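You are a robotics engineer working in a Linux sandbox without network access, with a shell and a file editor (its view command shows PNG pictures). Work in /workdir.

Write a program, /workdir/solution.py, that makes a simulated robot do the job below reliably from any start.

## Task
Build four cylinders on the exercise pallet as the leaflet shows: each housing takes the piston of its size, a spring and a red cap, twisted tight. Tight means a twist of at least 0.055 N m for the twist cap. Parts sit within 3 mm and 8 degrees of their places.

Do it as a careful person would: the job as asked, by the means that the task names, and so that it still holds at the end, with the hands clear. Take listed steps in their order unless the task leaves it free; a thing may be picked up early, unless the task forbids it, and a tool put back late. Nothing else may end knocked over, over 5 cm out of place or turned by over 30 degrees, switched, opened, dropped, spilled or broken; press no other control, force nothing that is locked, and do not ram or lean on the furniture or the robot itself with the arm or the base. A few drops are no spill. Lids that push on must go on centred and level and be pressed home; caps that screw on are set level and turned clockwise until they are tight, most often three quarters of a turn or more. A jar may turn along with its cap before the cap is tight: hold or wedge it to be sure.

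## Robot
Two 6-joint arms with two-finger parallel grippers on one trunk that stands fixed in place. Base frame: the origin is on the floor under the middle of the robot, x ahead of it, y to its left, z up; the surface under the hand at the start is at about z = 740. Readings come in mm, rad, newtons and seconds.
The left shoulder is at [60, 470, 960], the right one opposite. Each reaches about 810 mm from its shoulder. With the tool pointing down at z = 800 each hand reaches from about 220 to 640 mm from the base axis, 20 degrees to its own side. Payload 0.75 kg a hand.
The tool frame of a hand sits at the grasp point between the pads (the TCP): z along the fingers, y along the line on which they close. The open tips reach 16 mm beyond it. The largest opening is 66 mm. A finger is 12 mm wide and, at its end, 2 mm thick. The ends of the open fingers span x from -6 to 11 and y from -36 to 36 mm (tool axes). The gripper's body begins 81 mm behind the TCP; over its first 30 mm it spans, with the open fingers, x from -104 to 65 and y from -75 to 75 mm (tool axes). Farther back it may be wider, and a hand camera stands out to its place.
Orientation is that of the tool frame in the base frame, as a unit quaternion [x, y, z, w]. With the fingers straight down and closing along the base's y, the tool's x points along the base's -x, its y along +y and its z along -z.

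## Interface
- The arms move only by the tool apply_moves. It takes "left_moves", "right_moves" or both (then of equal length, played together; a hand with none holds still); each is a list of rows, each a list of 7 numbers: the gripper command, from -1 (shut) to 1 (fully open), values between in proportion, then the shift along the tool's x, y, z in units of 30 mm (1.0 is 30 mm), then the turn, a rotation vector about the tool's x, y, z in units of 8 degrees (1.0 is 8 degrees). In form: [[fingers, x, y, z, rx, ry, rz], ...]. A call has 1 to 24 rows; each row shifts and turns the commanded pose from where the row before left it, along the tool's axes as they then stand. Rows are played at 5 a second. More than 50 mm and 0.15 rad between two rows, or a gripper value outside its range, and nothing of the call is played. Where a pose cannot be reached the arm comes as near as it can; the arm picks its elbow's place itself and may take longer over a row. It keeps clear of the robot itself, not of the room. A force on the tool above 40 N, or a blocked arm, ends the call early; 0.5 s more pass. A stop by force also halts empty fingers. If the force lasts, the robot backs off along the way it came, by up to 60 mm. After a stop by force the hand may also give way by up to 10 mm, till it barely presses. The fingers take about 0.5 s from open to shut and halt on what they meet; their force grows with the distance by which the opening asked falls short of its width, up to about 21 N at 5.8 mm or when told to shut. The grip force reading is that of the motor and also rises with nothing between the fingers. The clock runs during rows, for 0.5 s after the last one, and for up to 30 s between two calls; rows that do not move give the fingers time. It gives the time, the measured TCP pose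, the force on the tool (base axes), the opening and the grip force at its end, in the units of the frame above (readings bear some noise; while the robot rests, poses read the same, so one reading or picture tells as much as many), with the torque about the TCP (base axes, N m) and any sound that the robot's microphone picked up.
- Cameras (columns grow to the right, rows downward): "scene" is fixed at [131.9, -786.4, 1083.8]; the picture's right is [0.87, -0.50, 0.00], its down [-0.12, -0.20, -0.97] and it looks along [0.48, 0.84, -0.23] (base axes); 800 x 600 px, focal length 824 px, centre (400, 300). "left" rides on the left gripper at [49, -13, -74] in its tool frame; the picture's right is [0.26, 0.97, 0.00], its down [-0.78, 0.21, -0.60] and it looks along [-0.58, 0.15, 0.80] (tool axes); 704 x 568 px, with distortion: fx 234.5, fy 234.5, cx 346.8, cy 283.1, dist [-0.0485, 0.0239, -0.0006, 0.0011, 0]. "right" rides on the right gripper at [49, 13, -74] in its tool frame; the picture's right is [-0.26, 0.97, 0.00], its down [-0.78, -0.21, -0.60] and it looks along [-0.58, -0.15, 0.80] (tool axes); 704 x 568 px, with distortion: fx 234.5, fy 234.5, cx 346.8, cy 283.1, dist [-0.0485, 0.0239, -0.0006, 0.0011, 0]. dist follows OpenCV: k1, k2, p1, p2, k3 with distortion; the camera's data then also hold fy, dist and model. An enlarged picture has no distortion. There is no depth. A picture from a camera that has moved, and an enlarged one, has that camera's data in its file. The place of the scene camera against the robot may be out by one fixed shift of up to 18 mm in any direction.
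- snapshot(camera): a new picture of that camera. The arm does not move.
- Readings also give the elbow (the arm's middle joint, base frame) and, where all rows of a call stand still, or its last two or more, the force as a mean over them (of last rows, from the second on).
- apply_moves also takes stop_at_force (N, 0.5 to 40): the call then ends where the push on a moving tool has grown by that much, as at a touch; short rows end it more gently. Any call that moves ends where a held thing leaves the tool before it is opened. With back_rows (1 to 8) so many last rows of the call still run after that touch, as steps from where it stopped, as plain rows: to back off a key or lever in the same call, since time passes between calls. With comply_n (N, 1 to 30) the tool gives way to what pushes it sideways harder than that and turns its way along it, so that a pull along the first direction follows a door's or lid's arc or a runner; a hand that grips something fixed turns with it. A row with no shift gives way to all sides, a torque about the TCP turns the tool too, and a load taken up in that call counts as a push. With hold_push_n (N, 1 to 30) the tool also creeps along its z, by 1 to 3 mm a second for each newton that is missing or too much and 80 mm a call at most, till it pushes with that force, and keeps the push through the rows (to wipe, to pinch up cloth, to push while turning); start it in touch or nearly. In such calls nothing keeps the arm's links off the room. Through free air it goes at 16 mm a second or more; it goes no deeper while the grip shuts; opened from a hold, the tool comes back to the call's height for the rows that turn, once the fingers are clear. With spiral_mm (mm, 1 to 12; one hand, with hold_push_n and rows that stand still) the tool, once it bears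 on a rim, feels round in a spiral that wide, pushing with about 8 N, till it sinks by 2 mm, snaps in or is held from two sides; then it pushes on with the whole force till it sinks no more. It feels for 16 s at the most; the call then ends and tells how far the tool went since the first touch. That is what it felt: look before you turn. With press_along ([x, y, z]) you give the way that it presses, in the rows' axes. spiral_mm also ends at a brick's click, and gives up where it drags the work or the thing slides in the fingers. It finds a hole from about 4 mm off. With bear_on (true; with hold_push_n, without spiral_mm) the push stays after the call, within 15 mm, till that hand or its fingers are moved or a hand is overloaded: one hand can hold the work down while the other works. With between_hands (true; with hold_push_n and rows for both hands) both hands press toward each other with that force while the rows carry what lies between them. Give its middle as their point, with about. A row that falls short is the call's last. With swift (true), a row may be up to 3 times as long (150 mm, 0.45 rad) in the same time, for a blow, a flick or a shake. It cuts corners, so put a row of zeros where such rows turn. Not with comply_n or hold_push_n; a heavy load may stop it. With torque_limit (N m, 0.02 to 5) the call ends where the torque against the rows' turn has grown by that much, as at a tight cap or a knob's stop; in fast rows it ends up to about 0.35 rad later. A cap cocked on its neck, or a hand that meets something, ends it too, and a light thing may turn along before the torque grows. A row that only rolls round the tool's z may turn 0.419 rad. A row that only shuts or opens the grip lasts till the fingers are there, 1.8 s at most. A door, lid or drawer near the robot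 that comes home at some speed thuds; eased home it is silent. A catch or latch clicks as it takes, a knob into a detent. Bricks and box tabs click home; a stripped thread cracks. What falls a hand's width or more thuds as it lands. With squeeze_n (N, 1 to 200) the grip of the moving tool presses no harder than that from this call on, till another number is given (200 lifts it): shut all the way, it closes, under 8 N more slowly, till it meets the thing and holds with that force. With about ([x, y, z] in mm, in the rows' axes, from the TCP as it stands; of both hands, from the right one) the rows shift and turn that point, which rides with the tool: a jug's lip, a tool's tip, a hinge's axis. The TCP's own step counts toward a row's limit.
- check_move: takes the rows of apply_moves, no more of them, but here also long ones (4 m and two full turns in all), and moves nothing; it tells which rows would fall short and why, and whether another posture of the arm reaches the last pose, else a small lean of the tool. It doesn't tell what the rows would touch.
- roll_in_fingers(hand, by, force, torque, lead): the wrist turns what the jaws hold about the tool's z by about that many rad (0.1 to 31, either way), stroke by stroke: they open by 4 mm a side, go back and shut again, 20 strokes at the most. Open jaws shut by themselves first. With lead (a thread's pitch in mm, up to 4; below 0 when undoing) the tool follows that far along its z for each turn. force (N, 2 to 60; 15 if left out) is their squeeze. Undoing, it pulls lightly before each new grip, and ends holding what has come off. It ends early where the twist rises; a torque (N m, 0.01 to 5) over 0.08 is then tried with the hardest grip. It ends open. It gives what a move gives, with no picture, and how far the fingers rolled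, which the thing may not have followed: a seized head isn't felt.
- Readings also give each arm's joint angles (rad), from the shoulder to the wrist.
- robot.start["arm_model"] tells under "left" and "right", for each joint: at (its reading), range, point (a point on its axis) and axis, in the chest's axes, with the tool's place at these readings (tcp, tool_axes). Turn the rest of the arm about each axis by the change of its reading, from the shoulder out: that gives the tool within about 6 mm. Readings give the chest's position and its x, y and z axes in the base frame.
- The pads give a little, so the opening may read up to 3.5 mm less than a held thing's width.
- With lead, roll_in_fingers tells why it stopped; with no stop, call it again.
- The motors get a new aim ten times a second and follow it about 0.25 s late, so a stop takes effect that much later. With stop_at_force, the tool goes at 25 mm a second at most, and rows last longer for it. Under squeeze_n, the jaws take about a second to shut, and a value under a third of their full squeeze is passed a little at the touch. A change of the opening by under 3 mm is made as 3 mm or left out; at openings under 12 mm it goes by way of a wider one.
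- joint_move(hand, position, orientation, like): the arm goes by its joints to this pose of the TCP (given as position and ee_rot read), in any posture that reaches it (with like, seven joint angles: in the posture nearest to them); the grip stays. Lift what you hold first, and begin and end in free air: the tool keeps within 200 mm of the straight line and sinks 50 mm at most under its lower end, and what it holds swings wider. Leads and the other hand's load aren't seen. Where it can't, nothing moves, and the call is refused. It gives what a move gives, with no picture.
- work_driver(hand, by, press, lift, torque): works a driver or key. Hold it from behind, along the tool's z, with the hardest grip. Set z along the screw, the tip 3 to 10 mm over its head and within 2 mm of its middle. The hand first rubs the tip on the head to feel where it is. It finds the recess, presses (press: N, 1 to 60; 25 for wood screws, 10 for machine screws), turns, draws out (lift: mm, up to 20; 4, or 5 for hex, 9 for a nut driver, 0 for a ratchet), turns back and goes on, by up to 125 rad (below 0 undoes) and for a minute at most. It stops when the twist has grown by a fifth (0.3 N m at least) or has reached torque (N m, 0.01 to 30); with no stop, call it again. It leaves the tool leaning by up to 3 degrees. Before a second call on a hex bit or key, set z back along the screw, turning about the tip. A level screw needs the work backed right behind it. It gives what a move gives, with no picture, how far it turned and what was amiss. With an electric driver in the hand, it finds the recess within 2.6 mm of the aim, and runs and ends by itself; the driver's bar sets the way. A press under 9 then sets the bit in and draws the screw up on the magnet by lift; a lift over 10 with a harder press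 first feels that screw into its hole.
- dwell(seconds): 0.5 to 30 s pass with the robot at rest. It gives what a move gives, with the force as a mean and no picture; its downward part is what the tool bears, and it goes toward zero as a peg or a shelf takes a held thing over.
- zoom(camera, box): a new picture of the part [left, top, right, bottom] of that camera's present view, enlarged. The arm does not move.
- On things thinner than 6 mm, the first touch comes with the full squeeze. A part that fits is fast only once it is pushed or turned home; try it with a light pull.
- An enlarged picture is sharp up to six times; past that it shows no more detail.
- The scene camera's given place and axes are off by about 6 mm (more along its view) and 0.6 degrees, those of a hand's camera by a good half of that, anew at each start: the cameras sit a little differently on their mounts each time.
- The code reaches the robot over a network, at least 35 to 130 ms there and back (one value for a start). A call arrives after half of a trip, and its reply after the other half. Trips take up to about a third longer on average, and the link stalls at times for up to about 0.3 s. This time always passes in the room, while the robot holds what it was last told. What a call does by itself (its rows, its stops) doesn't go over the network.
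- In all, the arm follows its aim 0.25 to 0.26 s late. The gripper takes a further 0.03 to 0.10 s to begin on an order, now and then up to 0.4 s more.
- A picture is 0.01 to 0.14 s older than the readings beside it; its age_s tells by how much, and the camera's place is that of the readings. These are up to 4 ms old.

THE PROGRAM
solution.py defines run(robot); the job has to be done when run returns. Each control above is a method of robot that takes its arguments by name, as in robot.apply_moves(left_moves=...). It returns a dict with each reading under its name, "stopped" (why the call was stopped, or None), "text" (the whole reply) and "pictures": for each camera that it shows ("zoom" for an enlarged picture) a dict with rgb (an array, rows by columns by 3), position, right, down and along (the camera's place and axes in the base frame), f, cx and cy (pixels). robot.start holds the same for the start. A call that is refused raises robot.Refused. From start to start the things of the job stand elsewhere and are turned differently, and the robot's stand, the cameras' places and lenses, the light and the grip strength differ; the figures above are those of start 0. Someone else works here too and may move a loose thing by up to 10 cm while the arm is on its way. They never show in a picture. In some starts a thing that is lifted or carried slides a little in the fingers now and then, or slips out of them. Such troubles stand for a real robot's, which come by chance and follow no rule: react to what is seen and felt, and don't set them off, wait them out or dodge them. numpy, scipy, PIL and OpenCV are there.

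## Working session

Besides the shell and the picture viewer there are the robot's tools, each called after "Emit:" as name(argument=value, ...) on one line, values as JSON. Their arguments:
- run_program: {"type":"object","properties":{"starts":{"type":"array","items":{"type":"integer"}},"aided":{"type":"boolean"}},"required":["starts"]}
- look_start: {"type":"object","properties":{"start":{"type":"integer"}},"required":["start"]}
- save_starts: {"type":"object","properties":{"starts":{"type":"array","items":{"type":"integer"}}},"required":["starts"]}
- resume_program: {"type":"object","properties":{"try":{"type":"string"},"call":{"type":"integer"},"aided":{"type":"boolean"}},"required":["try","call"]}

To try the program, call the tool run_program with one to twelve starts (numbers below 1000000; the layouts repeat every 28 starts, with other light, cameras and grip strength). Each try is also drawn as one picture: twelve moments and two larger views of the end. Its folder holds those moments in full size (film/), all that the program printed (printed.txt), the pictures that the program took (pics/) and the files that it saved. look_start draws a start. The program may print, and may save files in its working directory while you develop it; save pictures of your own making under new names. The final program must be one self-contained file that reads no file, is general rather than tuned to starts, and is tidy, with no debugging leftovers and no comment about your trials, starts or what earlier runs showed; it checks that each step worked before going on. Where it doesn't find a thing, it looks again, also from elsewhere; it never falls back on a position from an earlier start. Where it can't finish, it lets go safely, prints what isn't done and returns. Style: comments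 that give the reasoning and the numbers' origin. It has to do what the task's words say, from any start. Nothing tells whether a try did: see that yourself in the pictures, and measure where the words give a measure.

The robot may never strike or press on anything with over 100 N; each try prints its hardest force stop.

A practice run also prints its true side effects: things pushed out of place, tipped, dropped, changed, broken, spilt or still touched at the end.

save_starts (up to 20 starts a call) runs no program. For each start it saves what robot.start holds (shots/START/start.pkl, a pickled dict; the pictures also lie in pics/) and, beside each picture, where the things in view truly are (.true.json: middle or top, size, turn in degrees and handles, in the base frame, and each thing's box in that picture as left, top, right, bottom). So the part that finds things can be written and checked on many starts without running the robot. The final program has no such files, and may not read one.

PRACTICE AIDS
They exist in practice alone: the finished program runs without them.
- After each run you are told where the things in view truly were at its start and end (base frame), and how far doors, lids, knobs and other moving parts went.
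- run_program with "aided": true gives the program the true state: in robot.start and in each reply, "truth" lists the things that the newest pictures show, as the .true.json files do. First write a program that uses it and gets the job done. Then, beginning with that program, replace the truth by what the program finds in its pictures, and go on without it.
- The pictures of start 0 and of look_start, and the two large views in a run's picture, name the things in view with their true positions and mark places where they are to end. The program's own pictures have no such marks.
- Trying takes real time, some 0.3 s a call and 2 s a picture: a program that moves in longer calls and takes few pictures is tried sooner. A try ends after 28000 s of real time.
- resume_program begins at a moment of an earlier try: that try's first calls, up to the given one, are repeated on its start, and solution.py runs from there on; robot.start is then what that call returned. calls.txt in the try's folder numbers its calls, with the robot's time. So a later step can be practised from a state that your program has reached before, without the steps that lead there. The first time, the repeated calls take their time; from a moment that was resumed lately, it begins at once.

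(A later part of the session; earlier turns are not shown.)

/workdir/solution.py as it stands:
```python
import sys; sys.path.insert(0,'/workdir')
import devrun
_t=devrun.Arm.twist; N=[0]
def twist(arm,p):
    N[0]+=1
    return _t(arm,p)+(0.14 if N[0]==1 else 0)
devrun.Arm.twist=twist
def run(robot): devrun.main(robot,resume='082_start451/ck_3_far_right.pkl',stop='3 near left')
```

```bash
cd /workdir && sed -n 215,555p final.py
```

```text
        line, along = self.line[::3], self.along[::3]
        out = unit(np.cross(along, line - eye))
        E = np.concatenate([np.c_[line + s * self.wire * out, along, s * out] for s in (1, -1)])
        nearest = (unit(E[:, :3] + 0.2 * E[:, 6:] - eye) @ unit(self.line - eye).T).max(1)
        return E[np.sqrt(2 - 2 * np.minimum(nearest, 1)) * norm(E[:, :3] - eye, axis=1) > self.wire + 0.08]


# ---------------------------------------------------------------- pictures


def colours(rgb, table, s=1.0):
    """Which pixels have which colour. Each is taken relative to the bare table,
    which cancels the camera's cast; the bounds lie in the gaps between the
    clusters that the things form in log(red/green) and log(blue/green).
    A strictness s below 1 lets in highlights and reflections too."""
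    red, green, blue = np.moveaxis(np.log((rgb + 6.0) / (table + 6.0)), -1, 0)
    a, b, light = (red - green) / s, (blue - green) / s, (red + green + blue) / 3
    return {"green": (a < -0.3) & (b < -0.1), "blue": b > 0.38, "red": a > 0.85,
            "yellow": (b < -0.6) & (a > 0.1), "brass": (b < -0.48) & (a > 0.1),
            "silver": (abs(a - 0.19 / s) < 0.12 / s ** 2) & (abs(b - 0.07 / s) < 0.13 / s ** 2) & (light > -0.6 / s),
            "table": (np.hypot(a, b) < 0.14) & (light > -0.9), "light": light}


class View:
    """A picture, with its camera's pose (right, down, along as x, y, z) and the
    colour that this camera gives the table."""

    def __init__(self, picture, camera, table):
        self.rgb, self.camera, self.table = picture["rgb"], camera, table
        self.f = picture["f"]
        self.centre = np.array([picture["cx"], picture["cy"]]) - 0.5
        if np.any(picture.get("dist", 0)):
            K = np.array([[self.f, 0, self.centre[0]], [0, picture["fy"], self.centre[1]], [0, 0, 1]])
            flat = K.copy()
            flat[1, 1] = self.f
            self.rgb = cv2.undistort(self.rgb, K, np.array(picture["dist"]), None, flat)
        # The square root evens out the grain between dark and bright parts.
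        self.root = np.sqrt(self.rgb.astype(np.float32) + 8)
        self.smooth = cv2.GaussianBlur(self.root, (0, 0), 0.8)
        self.covers = []  # (shape, pose) of things that may stand in the way
        self.maps = {}

    @property
    def eye(self):
        return self.camera[:3, 3]

    def pixel(self, P):
        d = (P - self.eye) @ self.camera[:3, :3]
        return self.centre + self.f * d[..., :2] / np.maximum(d[..., 2:], 1.0)

    def ray(self, uv):
        xy = (np.asarray(uv, float) - self.centre) / self.f
        return np.concatenate([xy, np.ones_like(xy[..., :1])], -1) @ self.camera[:3, :3].T

    def depth(self, p):
        return (p - self.eye) @ self.camera[:3, 2]

    def sample(self, image, uv):
        uv = uv.astype(np.float32)
        return cv2.remap(image, uv[..., 0], uv[..., 1], cv2.INTER_LINEAR, borderMode=cv2.BORDER_REPLICATE)

    def shows(self, P):
        uv = self.pixel(P)
        seen = (uv > 3).all(1) & (uv < np.array(self.rgb.shape[1::-1]) - 4).all(1) & (self.depth(P) > 15)
        for shape, T in self.covers:
            if seen.any():
                back = inv(T)
                seen[seen] = ~shape.hides(apply(back, P[seen]), apply(back, self.eye))
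        return seen

    def outline(self, shape, T, every=1):
        """The visible edges: points, pixels, normals and signs of contrast."""
        E = shape.edges(apply(inv(T), self.eye))[::every]
        P = apply(T, E[:, :3])
        seen = self.shows(P)
        E, P = E[seen], P[seen]
        uv = self.pixel(P)
        t = unit(self.pixel(P + 0.05 * E[:, 3:6] @ T[:3, :3].T) - uv)
        n = np.c_[-t[:, 1], t[:, 0]]
        sign = np.sign(((self.pixel(P + 0.05 * E[:, 6:] @ T[:3, :3].T) - uv) * n).sum(1))
        return P, uv, n, sign

    def beside(self, colour):
        """1 within 3 pixels of this colour, else 0: only there can a part's edge be."""
        if colour not in self.maps:
            mask = np.ones(self.rgb.shape[:2], np.uint8)
            if colour:
                mask &= colours(self.smooth ** 2 - 8, self.table, 0.45)[colour]
            self.maps[colour] = cv2.dilate(cv2.medianBlur(mask, 3), np.ones((7, 7), np.uint8)).astype(np.float32)
        return self.maps[colour]

    def edge_maps(self, scale, pad, colour):
        """How well an edge fits at each pixel of the shrunk picture: 16
        directions of rising brightness, then 8 of any change of colour."""
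        if (scale, pad, colour) not in self.maps:
            im = cv2.resize(self.root, None, fx=scale, fy=scale, interpolation=cv2.INTER_AREA)
            im = cv2.GaussianBlur(im, (0, 0), 0.6)
            gx, gy = (cv2.Sobel(im, cv2.CV_32F, *k, scale=0.125) for k in ((1, 0), (0, 1)))
            whole = (gx ** 2 + gy ** 2).mean(2) + 1e-6
            full = 255 * (cv2.resize(self.beside(colour), im.shape[1::-1], interpolation=cv2.INTER_AREA) > 0.3)
            maps = []
            for k in range(24):
                g = gx * np.cos(k * np.pi / 8) + gy * np.sin(k * np.pi / 8)
                g = np.maximum(g.mean(2), 0) ** 2 if k < 16 else (g ** 2).mean(2)
                m = (full * g / (g + 0.04) * (g / whole) ** 3).astype(np.uint8)
                m = cv2.blur(cv2.dilate(m, np.ones((2, 2), np.uint8), anchor=(0, 0)), (2, 2))
                maps.append(np.pad(m, pad))
            self.maps[scale, pad, colour] = np.array(maps)
        return self.maps[scale, pad, colour]

    def search(self, shape, guesses, reach, grain, keep=6):
        """Slide each guessed pose over the picture by up to reach mm, in steps
        of about grain mm; the best (score, pose) pairs."""
        per_mm = self.f / max(self.depth(guesses[0][:3, 3]), 30)
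        scale = min(1.0, round(1 / (grain * per_mm), 2))
        r = int(reach * per_mm * scale) + 1
        windows = sliding_window_view(self.edge_maps(scale, r + 1, shape.colour), (2 * r + 1,) * 2, (1, 2))
        found = []
        for T in guesses:
            P, uv, n, sign = self.outline(shape, T, 2)
            if len(P) < 15:
                continue
            way = np.round(np.arctan2(n[:, 1], n[:, 0]) / (np.pi / 8)).astype(int)
            way = np.where(sign == 0, 16 + way % 8, (way + 8 * (sign < 0)) % 16)
            u, v = np.round((uv + 0.5) * scale + 0.5).astype(int).T
            score = windows[way, v, u].sum(0, dtype=np.uint32)
            dv, du = np.unravel_index(score.argmax(), score.shape)
            mid = P.mean(0)
            now, then = self.ray(self.pixel(mid)), self.ray(self.pixel(mid) + np.array([du - r, dv - r]) / scale)
            found.append((score.max() / 255 / (len(P) + 10), shifted(T, (then - now) * self.depth(mid))))
        return sorted(found, key=SCORE, reverse=True)[:keep]

    def refine(self, shape, T, spans=(8, 5, 3, 2), freedom=None):
        """Pull the shape's edges onto the picture's, looking ever fewer pixels
        to each side. Gives the share of its edges that were found, and the pose."""
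        free = freedom or shape.freedom
        score = 0.0
        for span in spans:
            P, uv, n, sign = self.outline(shape, T)
            if len(P) < 15:
                return 0.0, T
            o = np.arange(-1.5 * span - 1, 1.5 * span + 1.1, 0.5)
            line = uv[:, None] + n[:, None] * o[:, None]
            along = np.c_[n[:, 1], -n[:, 0]][:, None]
            profile = sum(self.sample(self.smooth, line + k * along) for k in (-1.5, 0, 1.5)) / 3
            step = profile[:, 2:] - profile[:, :-2]
            g = np.where(sign[:, None] == 0, np.sqrt((step ** 2).mean(2)), sign[:, None] * step.mean(2))
            before, here, after = g[:, :-2], g[:, 1:-1], g[:, 2:]
            peak = np.maximum(here - 0.04, 0) ** 2 * (here > before) * (here >= after)
            strength = peak / (peak + 0.1 ** 2) * self.sample(self.beside(shape.colour), line[:, 2:-2])
            place = o[2:-2] + np.clip(0.25 * (before - after) / np.minimum(before - 2 * here + after, -1e-6), -0.25, 0.25)
            J = np.stack([((self.pixel(P + 0.01 * d) - uv) * n).sum(1) * 100 for d in np.eye(3)], 1)
            mid = P.mean(0)
            J = np.c_[J, np.cross(P - mid, J) @ T[:3, :3]][:, :free]
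            if free == 5:  # a part of revolution must tip about a point of its axis
                mid = T[:3, 3] + T[:3, 2] * ((mid - T[:3, 3]) @ T[:3, 2])
                J[:, 3:] = (np.cross(P - mid, J[:, :3]) @ T[:3, :3])[:, :2]
            x, rows = np.zeros(free), np.arange(len(P))
            for _ in range(6):
                miss = place - (J @ x)[:, None]
                weight = strength * np.exp(-0.5 * (miss / (0.55 * span)) ** 2)
                best = weight.argmax(1)
                w, miss = weight[rows, best], miss[rows, best]
                x += np.linalg.solve((J.T * w) @ J + np.diag([0.05] * 3 + [10.0] * 3)[:free, :free], (J.T * w) @ miss)
            x = np.r_[x, np.zeros(6 - free)]
            T = shifted(turned(T, rot(T[:3, :3] @ x[3:]), mid), x[:3])
            score = w.sum() / (len(w) + 10)
        return score, T

    def find(self, shape, guesses, reach, grain, keep=6, freedom=None):
        """The best (score, pose) near these guesses. A wide pull can lead edges that lie
        close together astray, so the best slides are also tried with a narrow one."""
        slid = [T for _, T in self.search(shape, guesses, reach, grain, keep)]
        rough = sorted((self.refine(shape, T, (10, 7, 4), freedom) for T in slid), key=SCORE, reverse=True)
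        fine = [self.refine(shape, T, (4, 3, 2), freedom) for _, T in rough[:3]]
        fine += [self.refine(shape, T, (2, 2, 2), freedom) for T in slid[:3]]
        return max(fine, key=SCORE, default=(0.0, guesses[0]))

    def at_depths(self, guesses, mid, steps):
        """The guesses moved along the line of sight by these many mm."""
        return [shifted(T, d * unit(apply(T, mid) - self.eye)) for T in guesses for d in steps]


# ---------------------------------------------------------------- the things
# All sizes are in mm and were measured by fitting outlines to enlarged pictures.

TABLE, BOARD, PLATE, POCKET = 740.0, 748.0, 792.7, 3.85
CLEAR = 0.55  # true fits find a larger share of a part's edges than this, false ones a smaller
POCKETS = {"far left": (56, 34.1), "far right": (56, -34.1), "near left": (-56, 34.1), "near right": (-56, -34.1)}


class Pallet:
    """The top plate, seen from its middle: pockets, centre hole, outline, label."""
    freedom, colour = 6, None

    def __init__(self):
        E = [ring(2.75, 0, 1, step=0.7)]
        for c in POCKETS.values():
            E += [ring(21.75, 0, -1, c, 4), ring(20.7, 0, 1, c)]
        L, W, cut = 83.1, 57.2, 11
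        C = [(L, W - cut, 0), (L - cut, W, 0), (cut - L, W, 0), (-L, W - cut, 0)]
        C += [(-x, -y, 0) for x, y, _ in C]
        E += [stroke(a, b, step=2.5) for a, b in zip(C, C[1:] + C[:1])]
        C = np.array([(-22.65, -57.1, 0), (28, -57.1, 0), (28, -41.1, 0), (-22.65, -41.1, 0)])
        E += [stroke(a, b, np.cross(UP, unit(b - a))) for a, b in zip(C, np.roll(C, -1, 0))]
        self.top = np.concatenate(E)
        self.floors = [(ring(20.6, -POCKET, 0, c), c) for c in POCKETS.values()]

    def edges(self, eye):
        E = [self.top]
        for F, c in self.floors:
            d = eye - F[:, :3]
            E.append(F[norm(F[:, :2] - d[:, :2] * F[:, 2:3] / d[:, 2:] - c, axis=1) < 20.2])
        return np.concatenate(E)


@dataclass(eq=False)
class Kind:
    name: str
    shape: object
    hull: list  # cylinders (r, z0, z1) that enclose it
    tilts: tuple  # the ways it can rest: (degrees, number of directions), the last one on its side
    spot: float  # the radius of the patch of colour that it makes from above
    grain: float  # the step in which it is sought in a picture
    grip: float  # the height on its axis at which the fingertips take it
    past: float  # how far they reach past the axis
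    width: float  # what lies between them then
    short: float  # how far short of its place it comes down
    dip: float  # the angle by which it is tipped then: its far edge low, or below 0 its near edge
    # Heights of its foot over the pocket's floor:
    mouth: float  # as it begins to go in
    safe: float  # from which it may be let go
    goal: float  # to which the fingers take it
    seat: float  # when it is home
    hover: float = 1.6  # how far over the mouth it is lined up; more if the piston's rod stands in its way
    beyond: float = 1.5  # how far past its place it is led while it rests on the mouth
    firm: float = 1.5  # the push, in mm of the hand's lag, at which it goes no further
    aside: float = 0.0  # how far a leaning hand keeps its lower corners back, for a thin part
    squeeze: float = 200
    odds: float = 1.0  # what a fit of its underside is worth: a bare disc fits anything round, many rings only themselves
    rights: int = 18  # the tilt in degrees from which it still falls onto its foot
    grace: float = 0.0  # how far above safe it is still let go: a cap that has caught would lift its housing out
    makeshifts: tuple = ()  # other grips on it as it lies: (height on its axis, width, degrees from crosswise, cost)

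    def __post_init__(self):
        self.middle = UP * self.shape.height / 2
        self.skin = np.concatenate([ring(r, z, step=6)[:, :3] for r, z0, z1 in self.hull for z in (z0, z1)])
        self.body = np.concatenate([ring(0.8 * r, z, step=r / 3)[:, :3] for r, z0, z1 in self.hull for z in np.arange(z0 + 1, z1, 3)])
        self.bulk = Convex(self.skin + 1.5 * unit(self.skin - self.middle))


def housing(colour, bore):
    shape = Turned(colour, [(17.35, 20, 0.65, 24.15), (17.35, 19.4, 0, 25), (bore, 12.3, 0, 24), (0, 20, 0.65, 4)],
                   [(20, 0.65, 0), (20, 24.15, 0), (19.4, 25, 0), (17.35, 25, 1), (12.3, 24, -1), (bore, 24, 1)],
                   [(20, 0.65, 24.15)], 1.5)
    return Kind(colour + " housing", shape, [(20, 0, 25)], ((0, 1), (180, 1), (20, 8), (90, 12)), spot=18, grain=1.0,
                grip=15, past=2, width=40, short=2.8, dip=4 * DEG, mouth=POCKET, safe=2.95, goal=1.4, seat=0, odds=0.74)


def piston(colour, r, dip):
    shape = Turned(colour, [(0, r, 0.5, 3.95), (0, 4.27, 0, 23.8), (0, 3.7, 0, 24.4)],
                   [(r, 0.5, 0), (r, 3.95, 0), (4.27, 23.8, 0), (3.7, 24.4, 0), (1.9, 24.4, 1), (4.27, 3.95, 0)],
                   [(r, 0.5, 3.95), (4.27, 3.95, 23.8)], 0.9)
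    lying = 90 + np.arctan((r - 4.27) / 19.85) / DEG  # on the rim of its disc and the end of its rod
    return Kind(colour + " piston", shape, [(r, 0, 4), (4.3, 4, 24.4)], ((0, 1), (27, 10), (lying, 30)), spot=6, grain=0.7,
                grip=17, past=2, width=8.5, short=2.8, dip=dip * DEG, mouth=24, safe=19, goal=14.5, seat=2.95,
                makeshifts=((2.2, 2 * r, 0, 34), (12.2, 25, 90, 26)))


PALLET = Pallet()
GREEN, YELLOW, SILVER = housing("green", 10.8), housing("yellow", 10.8), housing("silver", 8.5)
BLUE, BRASS = piston("blue", 9.75, 7), piston("brass", 7.8, 4)  # the brass one has less play, and wedges if tipped far
ROD_ENDS = {kind: Turned(kind.shape.colour, [(0, 4.27, 0, 23.8), (0, 3.7, 0, 24.4)],
                         [(4.27, 23.8, 0), (3.7, 24.4, 0), (1.9, 24.4, 1)], [(4.27, 22, 23.8)], 0.4) for kind in (BLUE, BRASS)}
SPRING = Kind("black spring", Coil(), [(7, 0, 17.45)], ((0, 1), (90, 19)), spot=6, grain=0.5,
              grip=11.5, past=2, width=14, short=0.8, dip=-8 * DEG, mouth=26.4, safe=23.8, goal=20.5, seat=6.4,
              hover=2.4, beyond=0.8, squeeze=8, makeshifts=((8.7, 18, 0, 26), (8.7, 19, 90, 26)))
CAP = Kind("red cap", Turned("red", [(4.9, 20, 4.4, 7.2), (5.2, 19.2, 4.4, 8), (13.2, 14.6, -0.3, 7.2), (4.9, 7.5, 2.2, 7.2)],
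                             [(20, 4.4, 0), (20, 7.2, 0), (4.9, 7.4, 1), (14.6, -0.3, 0), (13.2, -0.3, 0), (7.5, 2.2, 0)],
                             [(20, 4.4, 7.2)], 1.5),
           [(15, 0, 4.4), (20, 4.4, 8)], ((0, 1), (180, 1), (18, 6)), spot=18, grain=1.0,
           grip=3.7, past=0, width=40, short=2.8, dip=2 * DEG, mouth=25.4, safe=24.7, goal=22.6, seat=21.95,
           hover=2.9, beyond=1, firm=2.2, aside=5, odds=1.35, rights=84, grace=1)
KINDS = GREEN, YELLOW, SILVER, CAP, BLUE, BRASS, SPRING  # the large ones first

# What the leaflet shows in each pocket, in the order of its steps. The far
# pockets come first, so that no hand has to reach over a part just set in.
LEAFLET = {"far left": (SILVER, BRASS, SPRING, CAP), "far right": (YELLOW, BLUE, SPRING, CAP),
           "near left": (GREEN, BLUE, SPRING, CAP), "near right": (GREEN, BLUE, SPRING, CAP)}


def tipped(T, mid, tilts):
    """T, tipped about its point mid by each (degrees, number of directions)."""
    return [turned(T, rot(T[:3, :3] @ level(2 * np.pi * k / n) * t * DEG), apply(T, mid))
            for t, n in tilts for k in range(n)]


def end_for_end(kind, T):
    return T @ pose(np.diag([-1, 1, -1]), 2 * kind.middle)


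def outside(flat, height):
    """The distance from a prism, given those from its wall and from its ends."""
    return np.hypot(np.maximum(flat, 0), np.maximum(height, 0)) + np.minimum(np.maximum(flat, height), 0)


class Part:
    def __init__(self, kind, T):
        self.kind, self.pose = kind, T
        self.gaps = None  # mm by mm round it, the distance from the board and the hoses

    @property
    def middle(self):
        return apply(self.pose, self.kind.middle)

    @property
    def lowest(self):
        return apply(self.pose, self.kind.skin)[:, 2].min()

    @property
    def lies(self):
        return abs(self.pose[2, 2]) < 0.5

    @property
    def flipped(self):
        return self.pose[2, 2] < -0.7 and self.kind is not SPRING

    def distance(self, P):
        Q = apply(inv(self.pose), P)
        r = np.hypot(Q[:, 0], Q[:, 1])
        return np.min([outside(r - R, np.maximum(z0 - Q[:, 2], Q[:, 2] - z1)) for R, z0, z1 in self.kind.hull])

    def headroom(self, P):
        """The least distance of these points from the low things round it.
        Off its map there may be a plug, 10 mm high, anywhere."""
        if self.gaps is None:
            return np.inf
        cell = np.round(P[:, :2] - self.middle[:2]).astype(int) + len(self.gaps) // 2
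        mapped = ((cell >= 0) & (cell < len(self.gaps))).all(1)
        flat = np.where(mapped, self.gaps[tuple(np.where(mapped, cell.T, 0))], -30)
        return outside(flat, P[:, 2] - np.where(mapped, BOARD, TABLE + 10)).min()
```

```bash
cd /workdir && cp final.py solution.py && cp final.py sol_087.py && cp -r src src_bak_087 && python3 -c "import solution" && ls runs | grep -E "start(476|479|480|490|499|481|482|483|486|492|495|501)$"
```

```text
(no output)
```

Emit:
run_program(starts=[476,479,480,481,482,483,486,490,492,495,499,501])

```text
start 476: the program ran to its end; ended at 1002 s after 690 calls; force stops 0; side effects: none; picture: runs/087_start476/film.png
truly, at the start (base frame, mm): narrow housing middle [678.0, 380.0, 757.0], turned -113.0 degrees; narrow piston middle [486.0, 362.0, 760.0], turned -126.0 degrees; piston spring middle [691.0, -351.0, 747.0], turned -92.0 degrees; wide housing middle [556.0, 338.0, 760.0], turned -47.0 degrees; wide piston middle [480.0, 419.0, 760.0], turned 178.0 degrees; piston spring middle [562.0, -361.0, 756.0], turned 169.0 degrees; wide housing middle [634.0, 450.0, 758.0], turned -96.0 degrees; wide piston middle [469.0, 323.0, 760.0], turned 77.0 degrees; piston spring middle [407.0, -256.0, 748.0], turned -173.0 degrees; wide housing middle [525.0, 189.0, 760.0], turned -11.0 degrees; wide piston middle [656.0, 317.0, 760.0], turned -78.0 degrees; piston spring middle [513.0, -224.0, 756.0], turned 100.0 degrees; twist cap middle [611.0, -140.0, 762.0], turned -89.0 degrees; twist cap middle [611.0, -210.0, 762.0], turned -64.0 degrees; twist cap middle [612.0, -279.0, 762.0], turned -39.0 degrees; twist cap middle [613.0, -349.0, 762.0], turned -14.0 degrees
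truly, at the end (base frame, mm): narrow housing middle [577.0, 68.0, 801.0], turned -156.0 degrees; narrow piston middle [577.0, 68.0, 804.0], turned -21.0 degrees; wide housing middle [576.0, 1.0, 801.0], turned -140.0 degrees; wide housing middle [465.0, 1.0, 801.0], turned 145.0 degrees; wide housing middle [466.0, 69.0, 801.0], turned -33.0 degrees; wide piston middle [466.0, 2.0, 804.0], turned -142.0 degrees; twist cap middle [577.0, 68.0, 814.0], turned -73.0 degrees; twist cap middle [576.0, 1.0, 814.0], turned -43.0 degrees; twist cap middle [466.0, 69.0, 814.0], turned -39.0 degrees; twist cap middle [465.0, 1.0, 814.0], turned -19.0 degrees; hose plug middle [498.0, -422.0, 746.0], turned -90.0 degrees; hose plug middle [498.0, -458.0, 746.0], turned 90.0 degrees; hose plug middle [498.0, 492.0, 746.0], turned 90.0 degrees; housing board middle [565.0, 300.0, 744.0], turned -90.0 degrees; cap board middle [569.0, -243.0, 753.0], turned -89.0 degrees; air hose middle [601.0, -440.0, 743.0]
The far left cylinder is built; its cap took 0.120 N m.
The far right cylinder is built; its cap took 0.112 N m.
The near left cylinder is built; its cap took 0.101 N m.
The near right cylinder is built; its cap took 0.125 N m.

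start 479: the program ran to its end; ended at 1101 s after 747 calls; force stops 0; side effects: none; picture: runs/087_start479/film.png
truly, at the start (base frame, mm): narrow housing middle [456.0, 254.0, 758.0], turned 127.0 degrees; narrow piston middle [639.0, 257.0, 760.0], turned -16.0 degrees; piston spring middle [673.0, -90.0, 748.0], turned 0.0 degrees; wide housing middle [601.0, 170.0, 760.0], turned -77.0 degrees; wide piston middle [438.0, 315.0, 747.0], turned 39.0 degrees; piston spring middle [558.0, -171.0, 756.0], turned -122.0 degrees; wide housing middle [483.0, 424.0, 760.0], turned -31.0 degrees; wide piston middle [587.0, 469.0, 748.0], turned -35.0 degrees; piston spring middle [427.0, -280.0, 748.0], turned -157.0 degrees; wide housing middle [604.0, 324.0, 760.0], turned 118.0 degrees; wide piston middle [566.0, 253.0, 760.0], turned -173.0 degrees; piston spring middle [472.0, -233.0, 756.0], turned -53.0 degrees; twist cap middle [610.0, -126.0, 762.0], turned -90.0 degrees; twist cap middle [610.0, -195.0, 762.0], turned -65.0 degrees; twist cap middle [610.0, -265.0, 762.0], turned -40.0 degrees; twist cap middle [610.0, -334.0, 762.0], turned -15.0 degrees
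truly, at the end (base frame, mm): narrow housing middle [576.0, 68.0, 801.0], turned -123.0 degrees; narrow piston middle [577.0, 68.0, 804.0], turned -49.0 degrees; wide housing middle [576.0, 1.0, 801.0], turned -141.0 degrees; wide piston middle [576.0, 0.0, 804.0], turned 137.0 degrees; piston spring middle [577.0, 68.0, 804.0], turned -87.0 degrees; wide housing middle [465.0, 1.0, 801.0], turned -121.0 degrees; wide piston middle [465.0, 1.0, 804.0], turned 118.0 degrees; wide housing middle [466.0, 69.0, 801.0], turned 81.0 degrees; wide piston middle [465.0, 69.0, 804.0], turned 167.0 degrees; twist cap middle [576.0, 68.0, 814.0], turned -145.0 degrees; twist cap middle [576.0, 1.0, 814.0], turned -158.0 degrees; twist cap middle [466.0, 69.0, 814.0], turned -38.0 degrees; twist cap middle [465.0, 1.0, 814.0], turned -36.0 degrees; hose plug middle [498.0, -422.0, 746.0], turned -90.0 degrees; hose plug middle [498.0, -458.0, 746.0], turned 90.0 degrees; hose plug middle [498.0, -487.0, 746.0], turned -90.0 degrees
The far left cylinder is built; its cap took 0.113 N m.
The far right cylinder is built; its cap took 0.061 N m.
The near left cylinder is built; its cap took 0.091 N m.
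The near right cylinder is built; its cap took 0.138 N m.

start 480: the program ran to its end; ended at 1050 s after 692 calls; force stops 0; side effects: none; picture: runs/087_start480/film.png
truly, at the start (base frame, mm): narrow housing middle [455.0, 279.0, 758.0], turned 122.0 degrees; narrow piston middle [508.0, 368.0, 760.0], turned -172.0 degrees; piston spring middle [498.0, -116.0, 756.0], turned 151.0 degrees; wide housing middle [628.0, 250.0, 760.0], turned 34.0 degrees; wide piston middle [530.0, 221.0, 760.0], turned -94.0 degrees; piston spring middle [495.0, -155.0, 756.0], turned 178.0 degrees; wide housing middle [459.0, 399.0, 758.0], turned -102.0 degrees; wide piston middle [571.0, 471.0, 747.0], turned -4.0 degrees; piston spring middle [434.0, -257.0, 748.0], turned -125.0 degrees; wide housing middle [609.0, 361.0, 760.0], turned 136.0 degrees; wide piston middle [663.0, 329.0, 760.0], turned -113.0 degrees; piston spring middle [504.0, -228.0, 756.0], turned 165.0 degrees; twist cap middle [610.0, -126.0, 762.0], turned -90.0 degrees; twist cap middle [610.0, -195.0, 762.0], turned -65.0 degrees; twist cap middle [610.0, -265.0, 762.0], turned -40.0 degrees; twist cap middle [610.0, -335.0, 762.0], turned -15.0 degrees
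truly, at the end (base frame, mm): narrow housing middle [576.0, 68.0, 801.0], turned -120.0 degrees; narrow piston middle [576.0, 68.0, 804.0], turned -148.0 degrees; wide housing middle [576.0, 1.0, 801.0], turned -48.0 degrees; wide housing middle [465.0, 69.0, 801.0], turned 7.0 degrees; wide piston middle [465.0, 1.0, 804.0], turned 83.0 degrees; wide housing middle [465.0, 1.0, 801.0], turned 87.0 degrees; twist cap middle [576.0, 68.0, 814.0], turned -65.0 degrees; twist cap middle [576.0, 1.0, 814.0], turned -76.0 degrees; twist cap middle [465.0, 69.0, 814.0], turned -60.0 degrees; twist cap middle [465.0, 1.0, 814.0], turned -23.0 degrees; hose plug middle [498.0, -422.0, 746.0], turned -90.0 degrees; hose plug middle [498.0, -458.0, 746.0], turned 90.0 degrees; housing board middle [566.0, 299.0, 744.0], turned -92.0 degrees; cap board middle [567.0, -232.0, 753.0], turned -90.0 degrees; air hose middle [601.0, -440.0, 743.0]; air hose middle [601.0, 510.0, 743.0]
The far left cylinder is built; its cap took 0.083 N m.
The far right cylinder is built; its cap took 0.126 N m.
The near left cylinder is built; its cap took 0.135 N m.
The near right cylinder is built; its cap took 0.081 N m.

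start 481: the program ran to its end; ended at 1036 s after 682 calls; force stops 0; side effects: none; picture: runs/087_start481/film.png
truly, at the start (base frame, mm): narrow housing middle [472.0, 412.0, 760.0], turned -54.0 degrees; narrow piston middle [663.0, 258.0, 760.0], turned -127.0 degrees; piston spring middle [483.0, -118.0, 756.0], turned -39.0 degrees; wide housing middle [555.0, 312.0, 760.0], turned -9.0 degrees; wide piston middle [506.0, 475.0, 760.0], turned 77.0 degrees; piston spring middle [559.0, -175.0, 756.0], turned 170.0 degrees; wide housing middle [638.0, 211.0, 760.0], turned 100.0 degrees; wide piston middle [508.0, 241.0, 760.0], turned -144.0 degrees; piston spring middle [479.0, -279.0, 756.0], turned 90.0 degrees; wide housing middle [472.0, 323.0, 760.0], turned -27.0 degrees; wide piston middle [548.0, 519.0, 747.0], turned 0.0 degrees; piston spring middle [519.0, -173.0, 756.0], turned 70.0 degrees; twist cap middle [614.0, -79.0, 762.0], turned -94.0 degrees; twist cap middle [610.0, -148.0, 762.0], turned -69.0 degrees; twist cap middle [605.0, -218.0, 762.0], turned -44.0 degrees; twist cap middle [601.0, -287.0, 762.0], turned -19.0 degrees
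truly, at the end (base frame, mm): narrow housing middle [576.0, 118.0, 801.0], turned -127.0 degrees; narrow piston middle [576.0, 118.0, 804.0], turned -159.0 degrees; wide housing middle [575.0, 50.0, 801.0], turned -73.0 degrees; wide housing middle [465.0, 50.0, 801.0], turned 63.0 degrees; wide housing middle [464.0, 118.0, 801.0], turned -70.0 degrees; wide piston middle [465.0, 51.0, 804.0], turned -52.0 degrees; twist cap middle [576.0, 118.0, 814.0], turned -123.0 degrees; twist cap middle [575.0, 50.0, 814.0], turned -62.0 degrees; twist cap middle [464.0, 118.0, 814.0], turned -7.0 degrees; twist cap middle [465.0, 50.0, 814.0], turned -34.0 degrees; hose plug middle [498.0, -372.0, 746.0], turned -90.0 degrees; hose plug middle [498.0, -408.0, 746.0], turned 90.0 degrees; housing board middle [565.0, 350.0, 744.0], turned -90.0 degrees; hose plug middle [498.0, 542.0, 746.0], turned 90.0 degrees; cap board middle [564.0, -177.0, 753.0], turned -93.0 degrees; air hose middle [601.0, -390.0, 743.0]
The far left cylinder is built; its cap took 0.141 N m.
The far right cylinder is built; its cap took 0.064 N m.
The near left cylinder is built; its cap took 0.141 N m.
The near right cylinder is built; its cap took 0.082 N m.

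start 482: the program ran to its end; ended at 1107 s after 751 calls; force stops 0; side effects: none; picture: runs/087_start482/film.png
truly, at the start (base frame, mm): narrow housing middle [534.0, 274.0, 760.0], turned 76.0 degrees; narrow piston middle [458.0, 213.0, 746.0], turned -53.0 degrees; piston spring middle [666.0, -68.0, 747.0], turned -6.0 degrees; wide housing middle [549.0, 426.0, 760.0], turned 33.0 degrees; wide piston middle [456.0, 439.0, 755.0], turned -18.0 degrees; piston spring middle [663.0, -251.0, 756.0], turned 169.0 degrees; wide housing middle [632.0, 377.0, 760.0], turned 165.0 degrees; wide piston middle [597.0, 237.0, 760.0], turned 100.0 degrees; piston spring middle [442.0, -214.0, 747.0], turned 92.0 degrees; wide housing middle [640.0, 307.0, 760.0], turned -4.0 degrees; wide piston middle [483.0, 398.0, 760.0], turned 158.0 degrees; piston spring middle [448.0, -287.0, 747.0], turned 92.0 degrees; twist cap middle [610.0, -126.0, 762.0], turned -90.0 degrees; twist cap middle [610.0, -195.0, 762.0], turned -65.0 degrees; twist cap middle [610.0, -265.0, 762.0], turned -40.0 degrees; twist cap middle [610.0, -334.0, 762.0], turned -15.0 degrees
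truly, at the end (base frame, mm): narrow housing middle [576.0, 68.0, 801.0], turned 30.0 degrees; narrow piston middle [577.0, 68.0, 804.0], turned -60.0 degrees; wide housing middle [576.0, 1.0, 801.0], turned -118.0 degrees; wide piston middle [465.0, 2.0, 804.0], turned -111.0 degrees; piston spring middle [466.0, 2.0, 804.0], turned -179.0 degrees; wide housing middle [465.0, 2.0, 801.0], turned 123.0 degrees; wide housing middle [465.0, 70.0, 801.0], turned -41.0 degrees; twist cap middle [576.0, 68.0, 814.0], turned -135.0 degrees; twist cap middle [576.0, 1.0, 814.0], turned -132.0 degrees; twist cap middle [465.0, 70.0, 814.0], turned -83.0 degrees; hose plug middle [498.0, -422.0, 746.0], turned -90.0 degrees; hose plug middle [498.0, -458.0, 746.0], turned 90.0 degrees; hose plug middle [498.0, -487.0, 746.0], turned -90.0 degrees; hose plug middle [498.0, 492.0, 746.0], turned 90.0 degrees; housing board middle [574.0, 319.0, 744.0], turned -87.0 degrees; cap board middle [567.0, -230.0, 753.0], turned -90.0 degrees
The far left cylinder is built; its cap took 0.156 N m.
The far right cylinder is built; its cap took 0.108 N m.
The near left cylinder is built; its cap took 0.098 N m.
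The near right cylinder is built; its cap took 0.133 N m.

start 483: the program ran to its end; ended at 1350 s after 826 calls; force stops 0; side effects: none; picture: runs/087_start483/film.png
truly, at the start (base frame, mm): narrow housing middle [466.0, 450.0, 758.0], turned 1.0 degrees; narrow piston middle [691.0, 281.0, 746.0], turned 90.0 degrees; piston spring middle [565.0, -287.0, 756.0], turned 83.0 degrees; wide housing middle [637.0, 196.0, 760.0], turned 175.0 degrees; wide piston middle [602.0, 262.0, 760.0], turned -33.0 degrees; piston spring middle [495.0, -167.0, 756.0], turned -9.0 degrees; wide housing middle [619.0, 349.0, 760.0], turned -70.0 degrees; wide piston middle [435.0, 383.0, 747.0], turned -94.0 degrees; piston spring middle [518.0, -255.0, 756.0], turned 90.0 degrees; wide housing middle [457.0, 201.0, 759.0], turned 91.0 degrees; wide piston middle [476.0, 264.0, 760.0], turned 27.0 degrees; piston spring middle [465.0, -315.0, 747.0], turned -105.0 degrees; twist cap middle [624.0, -135.0, 762.0], turned -89.0 degrees; twist cap middle [625.0, -205.0, 762.0], turned -64.0 degrees; twist cap middle [626.0, -274.0, 762.0], turned -39.0 degrees; twist cap middle [628.0, -344.0, 762.0], turned -14.0 degrees
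truly, at the end (base frame, mm): narrow housing middle [576.0, 68.0, 801.0], turned -131.0 degrees; narrow piston middle [576.0, 69.0, 804.0], turned -75.0 degrees; piston spring middle [465.0, 3.0, 804.0], turned 105.0 degrees; wide housing middle [576.0, 2.0, 801.0], turned 126.0 degrees; wide piston middle [465.0, 70.0, 804.0], turned -68.0 degrees; wide housing middle [465.0, 2.0, 801.0], turned -132.0 degrees; piston spring middle [576.0, 2.0, 804.0], turned 65.0 degrees; wide housing middle [465.0, 70.0, 801.0], turned -136.0 degrees; twist cap middle [576.0, 2.0, 814.0], turned -144.0 degrees; twist cap middle [576.0, 68.0, 814.0], turned -62.0 degrees; twist cap middle [465.0, 70.0, 814.0], turned -39.0 degrees; twist cap middle [465.0, 2.0, 814.0], turned -36.0 degrees; hose plug middle [498.0, -422.0, 746.0], turned -90.0 degrees; hose plug middle [498.0, -458.0, 746.0], turned 90.0 degrees; hose plug middle [498.0, -487.0, 746.0], turned -90.0 degrees; housing board middle [565.0, 300.0, 744.0], turned -90.0 degrees
The far left cylinder is built; its cap took 0.111 N m.
The far right cylinder is built; its cap took 0.152 N m.
The near left cylinder is built; its cap took 0.079 N m.
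The near right cylinder is built; its cap took 0.168 N m.

start 486: the program ran to its end; ended at 941 s after 674 calls; force stops 1, the hardest at 40 N; side effects: none; picture: runs/087_start486/film.png
truly, at the start (base frame, mm): narrow housing middle [665.0, 344.0, 758.0], turned -164.0 degrees; narrow piston middle [465.0, 447.0, 752.0], turned 110.0 degrees; piston spring middle [486.0, -193.0, 756.0], turned 89.0 degrees; wide housing middle [460.0, 190.0, 760.0], turned -4.0 degrees; wide piston middle [502.0, 430.0, 760.0], turned -147.0 degrees; piston spring middle [662.0, -102.0, 756.0], turned 60.0 degrees; wide housing middle [567.0, 420.0, 760.0], turned 88.0 degrees; wide piston middle [471.0, 324.0, 760.0], turned -98.0 degrees; piston spring middle [427.0, -337.0, 748.0], turned -57.0 degrees; wide housing middle [596.0, 217.0, 760.0], turned 26.0 degrees; wide piston middle [531.0, 224.0, 760.0], turned 98.0 degrees; piston spring middle [439.0, -257.0, 748.0], turned -12.0 degrees; twist cap middle [612.0, -135.0, 762.0], turned -90.0 degrees; twist cap middle [613.0, -204.0, 762.0], turned -65.0 degrees; twist cap middle [613.0, -274.0, 762.0], turned -40.0 degrees; twist cap middle [613.0, -343.0, 762.0], turned -15.0 degrees
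truly, at the end (base frame, mm): narrow housing middle [576.0, 68.0, 801.0], turned 148.0 degrees; narrow piston middle [576.0, 68.0, 804.0], turned -158.0 degrees; wide housing middle [576.0, 1.0, 801.0], turned 79.0 degrees; wide piston middle [466.0, 1.0, 804.0], turned 123.0 degrees; wide housing middle [465.0, 1.0, 801.0], turned 27.0 degrees; wide piston middle [466.0, 70.0, 804.0], turned -127.0 degrees; wide housing middle [465.0, 69.0, 801.0], turned -10.0 degrees; wide piston middle [576.0, 2.0, 804.0], turned -13.0 degrees; twist cap middle [576.0, 68.0, 814.0], turned -123.0 degrees; twist cap middle [576.0, 1.0, 814.0], turned -104.0 degrees; twist cap middle [465.0, 69.0, 814.0], turned -40.0 degrees; twist cap middle [465.0, 1.0, 814.0], turned -35.0 degrees; hose plug middle [498.0, -422.0, 746.0], turned -90.0 degrees; hose plug middle [498.0, -458.0, 746.0], turned 90.0 degrees; housing board middle [555.0, 295.0, 744.0], turned -90.0 degrees; hose plug middle [498.0, -487.0, 746.0], turned -90.0 degrees
The far left cylinder is built; its cap took 0.127 N m.
The far right cylinder is built; its cap took 0.095 N m.
The near left cylinder is built; its cap took 0.074 N m.
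The near right cylinder is built; its cap took 0.176 N m.

start 490: the program ran to its end; ended at 1145 s after 751 calls; force stops 0; side effects: none; picture: runs/087_start490/film.png
truly, at the start (base frame, mm): narrow housing middle [454.0, 283.0, 758.0], turned -128.0 degrees; narrow piston middle [479.0, 352.0, 760.0], turned -155.0 degrees; piston spring middle [536.0, -167.0, 756.0], turned 127.0 degrees; wide housing middle [481.0, 410.0, 760.0], turned -139.0 degrees; wide piston middle [699.0, 332.0, 747.0], turned -109.0 degrees; piston spring middle [656.0, -375.0, 756.0], turned 88.0 degrees; wide housing middle [558.0, 407.0, 760.0], turned -28.0 degrees; wide piston middle [611.0, 212.0, 760.0], turned -62.0 degrees; piston spring middle [492.0, -227.0, 756.0], turned 18.0 degrees; wide housing middle [606.0, 307.0, 760.0], turned 104.0 degrees; wide piston middle [641.0, 422.0, 760.0], turned -168.0 degrees; piston spring middle [462.0, -308.0, 756.0], turned -162.0 degrees; twist cap middle [606.0, -144.0, 762.0], turned -90.0 degrees; twist cap middle [606.0, -213.0, 762.0], turned -65.0 degrees; twist cap middle [606.0, -283.0, 762.0], turned -40.0 degrees; twist cap middle [606.0, -352.0, 762.0], turned -15.0 degrees
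truly, at the end (base frame, mm): narrow housing middle [577.0, 68.0, 801.0], turned -178.0 degrees; narrow piston middle [577.0, 68.0, 804.0], turned -50.0 degrees; wide housing middle [576.0, 1.0, 801.0], turned -39.0 degrees; wide housing middle [465.0, 1.0, 801.0], turned -44.0 degrees; wide housing middle [466.0, 69.0, 801.0], turned 85.0 degrees; wide piston middle [465.0, 1.0, 804.0], turned 162.0 degrees; twist cap middle [577.0, 68.0, 814.0], turned -77.0 degrees; twist cap middle [576.0, 1.0, 814.0], turned -43.0 degrees; twist cap middle [466.0, 69.0, 814.0], turned -30.0 degrees; twist cap middle [465.0, 1.0, 814.0], turned -35.0 degrees; hose plug middle [498.0, -422.0, 746.0], turned -90.0 degrees; hose plug middle [498.0, -458.0, 746.0], turned 90.0 degrees; hose plug middle [498.0, -487.0, 746.0], turned -90.0 degrees; hose plug middle [498.0, 492.0, 746.0], turned 90.0 degrees; housing board middle [567.0, 309.0, 744.0], turned -92.0 degrees; cap board middle [564.0, -247.0, 753.0], turned -90.0 degrees
The far left cylinder is built; its cap took 0.080 N m.
The far right cylinder is built; its cap took 0.109 N m.
The near left cylinder is built; its cap took 0.111 N m.
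The near right cylinder is built; its cap took 0.099 N m.

start 492: the program ran to its end; ended at 1116 s after 769 calls; force stops 0; side effects: none; picture: runs/087_start492/film.png
truly, at the start (base frame, mm): narrow housing middle [623.0, 308.0, 760.0], turned -153.0 degrees; narrow piston middle [691.0, 430.0, 746.0], turned -102.0 degrees; piston spring middle [670.0, -266.0, 747.0], turned -90.0 degrees; wide housing middle [592.0, 227.0, 760.0], turned 88.0 degrees; wide piston middle [452.0, 282.0, 755.0], turned 106.0 degrees; piston spring middle [480.0, -181.0, 756.0], turned 141.0 degrees; wide housing middle [492.0, 412.0, 760.0], turned 49.0 degrees; wide piston middle [561.0, 338.0, 760.0], turned -104.0 degrees; piston spring middle [460.0, -317.0, 756.0], turned 16.0 degrees; wide housing middle [503.0, 215.0, 760.0], turned 161.0 degrees; wide piston middle [469.0, 321.0, 760.0], turned -169.0 degrees; piston spring middle [503.0, -304.0, 756.0], turned -39.0 degrees; twist cap middle [597.0, -126.0, 762.0], turned -90.0 degrees; twist cap middle [598.0, -196.0, 762.0], turned -65.0 degrees; twist cap middle [598.0, -266.0, 762.0], turned -40.0 degrees; twist cap middle [598.0, -335.0, 762.0], turned -15.0 degrees
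truly, at the end (base frame, mm): narrow housing middle [575.0, 68.0, 801.0], turned 168.0 degrees; narrow piston middle [575.0, 68.0, 804.0], turned 95.0 degrees; wide housing middle [576.0, 1.0, 801.0], turned 10.0 degrees; wide housing middle [465.0, 1.0, 801.0], turned -22.0 degrees; wide piston middle [466.0, 1.0, 804.0], turned -160.0 degrees; wide housing middle [465.0, 69.0, 801.0], turned 127.0 degrees; twist cap middle [575.0, 68.0, 814.0], turned -150.0 degrees; twist cap middle [576.0, 1.0, 814.0], turned -68.0 degrees; twist cap middle [465.0, 69.0, 814.0], turned -31.0 degrees; twist cap middle [465.0, 1.0, 814.0], turned -15.0 degrees; hose plug middle [498.0, -422.0, 746.0], turned -90.0 degrees; hose plug middle [498.0, -458.0, 746.0], turned 90.0 degrees; hose plug middle [498.0, -487.0, 746.0], turned -90.0 degrees; housing board middle [563.0, 301.0, 744.0], turned -87.0 degrees; hose plug middle [498.0, 492.0, 746.0], turned 90.0 degrees; cap board middle [557.0, -228.0, 753.0], turned -89.0 degrees
The far left cylinder is built; its cap took 0.081 N m.
The far right cylinder is built; its cap took 0.070 N m.
The near left cylinder is built; its cap took 0.127 N m.
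The near right cylinder is built; its cap took 0.158 N m.

start 495: the program ran to its end; ended at 1047 s after 697 calls; force stops 0; side effects: none; picture: runs/087_start495/film.png
truly, at the start (base frame, mm): narrow housing middle [677.0, 424.0, 758.0], turned 78.0 degrees; narrow piston middle [575.0, 334.0, 760.0], turned 157.0 degrees; piston spring middle [537.0, -163.0, 756.0], turned -171.0 degrees; wide housing middle [471.0, 260.0, 760.0], turned 130.0 degrees; wide piston middle [611.0, 395.0, 760.0], turned 62.0 degrees; piston spring middle [525.0, -195.0, 756.0], turned -90.0 degrees; wide housing middle [578.0, 451.0, 758.0], turned -103.0 degrees; wide piston middle [646.0, 131.0, 747.0], turned -164.0 degrees; piston spring middle [431.0, -230.0, 748.0], turned 154.0 degrees; wide housing middle [624.0, 339.0, 760.0], turned -79.0 degrees; wide piston middle [472.0, 200.0, 760.0], turned -71.0 degrees; piston spring middle [492.0, -283.0, 756.0], turned 82.0 degrees; twist cap middle [610.0, -126.0, 762.0], turned -90.0 degrees; twist cap middle [610.0, -195.0, 762.0], turned -65.0 degrees; twist cap middle [610.0, -265.0, 762.0], turned -40.0 degrees; twist cap middle [610.0, -334.0, 762.0], turned -15.0 degrees
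truly, at the end (base frame, mm): narrow housing middle [576.0, 68.0, 801.0], turned 28.0 degrees; narrow piston middle [576.0, 68.0, 804.0], turned 163.0 degrees; wide housing middle [576.0, 1.0, 801.0], turned -115.0 degrees; wide piston middle [466.0, 2.0, 804.0], turned 8.0 degrees; wide housing middle [465.0, 70.0, 801.0], turned -118.0 degrees; twist cap middle [576.0, 68.0, 814.0], turned -75.0 degrees; twist cap middle [576.0, 1.0, 814.0], turned -75.0 degrees; twist cap middle [465.0, 70.0, 814.0], turned -86.0 degrees; twist cap middle [465.0, 2.0, 814.0], turned -35.0 degrees; hose plug middle [498.0, -422.0, 746.0], turned -90.0 degrees; hose plug middle [498.0, -458.0, 746.0], turned 90.0 degrees; hose plug middle [498.0, -487.0, 746.0], turned -90.0 degrees; hose plug middle [498.0, 492.0, 746.0], turned 90.0 degrees; housing board middle [565.0, 300.0, 744.0], turned -90.0 degrees; cap board middle [567.0, -229.0, 753.0], turned -90.0 degrees; hose plug middle [498.0, 528.0, 746.0], turned -90.0 degrees
The far left cylinder is built; its cap took 0.110 N m.
The far right cylinder is built; its cap took 0.172 N m.
The near left cylinder is built; its cap took 0.117 N m.
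The near right cylinder is built; its cap took 0.123 N m.

start 499: the program ran to its end; ended at 1133 s after 795 calls; force stops 0; side effects: none; picture: runs/087_start499/film.png
truly, at the start (base frame, mm): narrow housing middle [546.0, 386.0, 760.0], turned -140.0 degrees; narrow piston middle [649.0, 131.0, 746.0], turned -35.0 degrees; piston spring middle [531.0, -138.0, 756.0], turned 134.0 degrees; wide housing middle [615.0, 407.0, 760.0], turned -127.0 degrees; wide piston middle [676.0, 330.0, 755.0], turned -132.0 degrees; piston spring middle [539.0, -245.0, 756.0], turned 10.0 degrees; wide housing middle [454.0, 367.0, 758.0], turned -90.0 degrees; wide piston middle [517.0, 186.0, 760.0], turned -85.0 degrees; piston spring middle [395.0, -330.0, 748.0], turned 47.0 degrees; wide housing middle [455.0, 434.0, 758.0], turned 70.0 degrees; wide piston middle [489.0, 292.0, 760.0], turned -169.0 degrees; piston spring middle [481.0, -216.0, 756.0], turned 107.0 degrees; twist cap middle [610.0, -126.0, 762.0], turned -90.0 degrees; twist cap middle [610.0, -195.0, 762.0], turned -65.0 degrees; twist cap middle [610.0, -265.0, 762.0], turned -40.0 degrees; twist cap middle [610.0, -335.0, 762.0], turned -15.0 degrees
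truly, at the end (base frame, mm): narrow housing middle [576.0, 68.0, 801.0], turned 139.0 degrees; narrow piston middle [576.0, 68.0, 804.0], turned -109.0 degrees; wide housing middle [576.0, 0.0, 801.0], turned 139.0 degrees; wide piston middle [465.0, 0.0, 804.0], turned 163.0 degrees; wide housing middle [466.0, 69.0, 801.0], turned 22.0 degrees; wide housing middle [465.0, 1.0, 801.0], turned 148.0 degrees; twist cap middle [576.0, 68.0, 814.0], turned -126.0 degrees; twist cap middle [576.0, 0.0, 814.0], turned -159.0 degrees; twist cap middle [466.0, 69.0, 814.0], turned -82.0 degrees; twist cap middle [465.0, 1.0, 814.0], turned -37.0 degrees; hose plug middle [498.0, -422.0, 746.0], turned -90.0 degrees; hose plug middle [498.0, -458.0, 746.0], turned 90.0 degrees; hose plug middle [498.0, 492.0, 746.0], turned 90.0 degrees; housing board middle [565.0, 300.0, 744.0], turned -90.0 degrees; cap board middle [567.0, -230.0, 753.0], turned -90.0 degrees; hose plug middle [498.0, 528.0, 746.0], turned -90.0 degrees
The far left cylinder is built; its cap took 0.207 N m.
The far right cylinder is built; its cap took 0.103 N m.
The near left cylinder is built; its cap took 0.145 N m.
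The near right cylinder is built; its cap took 0.128 N m.

start 501: the program ran to its end; ended at 550 s after 294 calls; force stops 0; side effects: none; picture: runs/087_start501/film.png
truly, at the start (base frame, mm): narrow housing middle [523.0, 283.0, 760.0], turned 7.0 degrees; narrow piston middle [688.0, 176.0, 746.0], turned -89.0 degrees; piston spring middle [493.0, -126.0, 756.0], turned -25.0 degrees; wide housing middle [610.0, 195.0, 760.0], turned -50.0 degrees; wide piston middle [487.0, 336.0, 760.0], turned -61.0 degrees; piston spring middle [476.0, -367.0, 756.0], turned 32.0 degrees; wide housing middle [476.0, 415.0, 760.0], turned 81.0 degrees; wide piston middle [654.0, 357.0, 760.0], turned -85.0 degrees; piston spring middle [460.0, -237.0, 756.0], turned 49.0 degrees; wide housing middle [610.0, 265.0, 760.0], turned 30.0 degrees; wide piston middle [493.0, 194.0, 760.0], turned 73.0 degrees; piston spring middle [522.0, -218.0, 756.0], turned -160.0 degrees; twist cap middle [603.0, -133.0, 762.0], turned -92.0 degrees; twist cap middle [601.0, -202.0, 762.0], turned -67.0 degrees; twist cap middle [599.0, -272.0, 762.0], turned -42.0 degrees; twist cap middle [597.0, -341.0, 762.0], turned -17.0 degrees
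truly, at the end (base frame, mm): narrow housing middle [577.0, 68.0, 801.0], turned -25.0 degrees; narrow piston middle [579.0, 66.0, 810.0], turned 37.0 degrees; piston spring middle [493.0, -126.0, 756.0], turned -25.0 degrees; wide housing middle [576.0, 0.0, 801.0], turned -92.0 degrees; wide piston middle [487.0, 336.0, 760.0], turned -61.0 degrees; piston spring middle [476.0, -367.0, 756.0], turned 32.0 degrees; wide housing middle [464.0, 1.0, 801.0], turned 1.0 degrees; wide piston middle [654.0, 357.0, 760.0], turned -85.0 degrees; piston spring middle [460.0, -237.0, 756.0], turned 49.0 degrees; wide housing middle [465.0, 68.0, 801.0], turned 0.0 degrees; wide piston middle [493.0, 194.0, 760.0], turned 73.0 degrees; piston spring middle [522.0, -218.0, 756.0], turned -160.0 degrees; twist cap middle [603.0, -133.0, 762.0], turned -92.0 degrees; twist cap middle [601.0, -202.0, 762.0], turned -67.0 degrees; twist cap middle [599.0, -272.0, 762.0], turned -42.0 degrees; twist cap middle [597.0, -341.0, 762.0], turned -17.0 degrees
Stopped: a brass piston lies where neither hand can reach it.
Not done: the far left cylinder lacks its brass piston, black spring, red cap.
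Not done: the far right cylinder lacks its blue piston, black spring, red cap.
Not done: the near left cylinder lacks its blue piston, black spring, red cap.
Not done: the near right cylinder lacks its blue piston, black spring, red cap.
```

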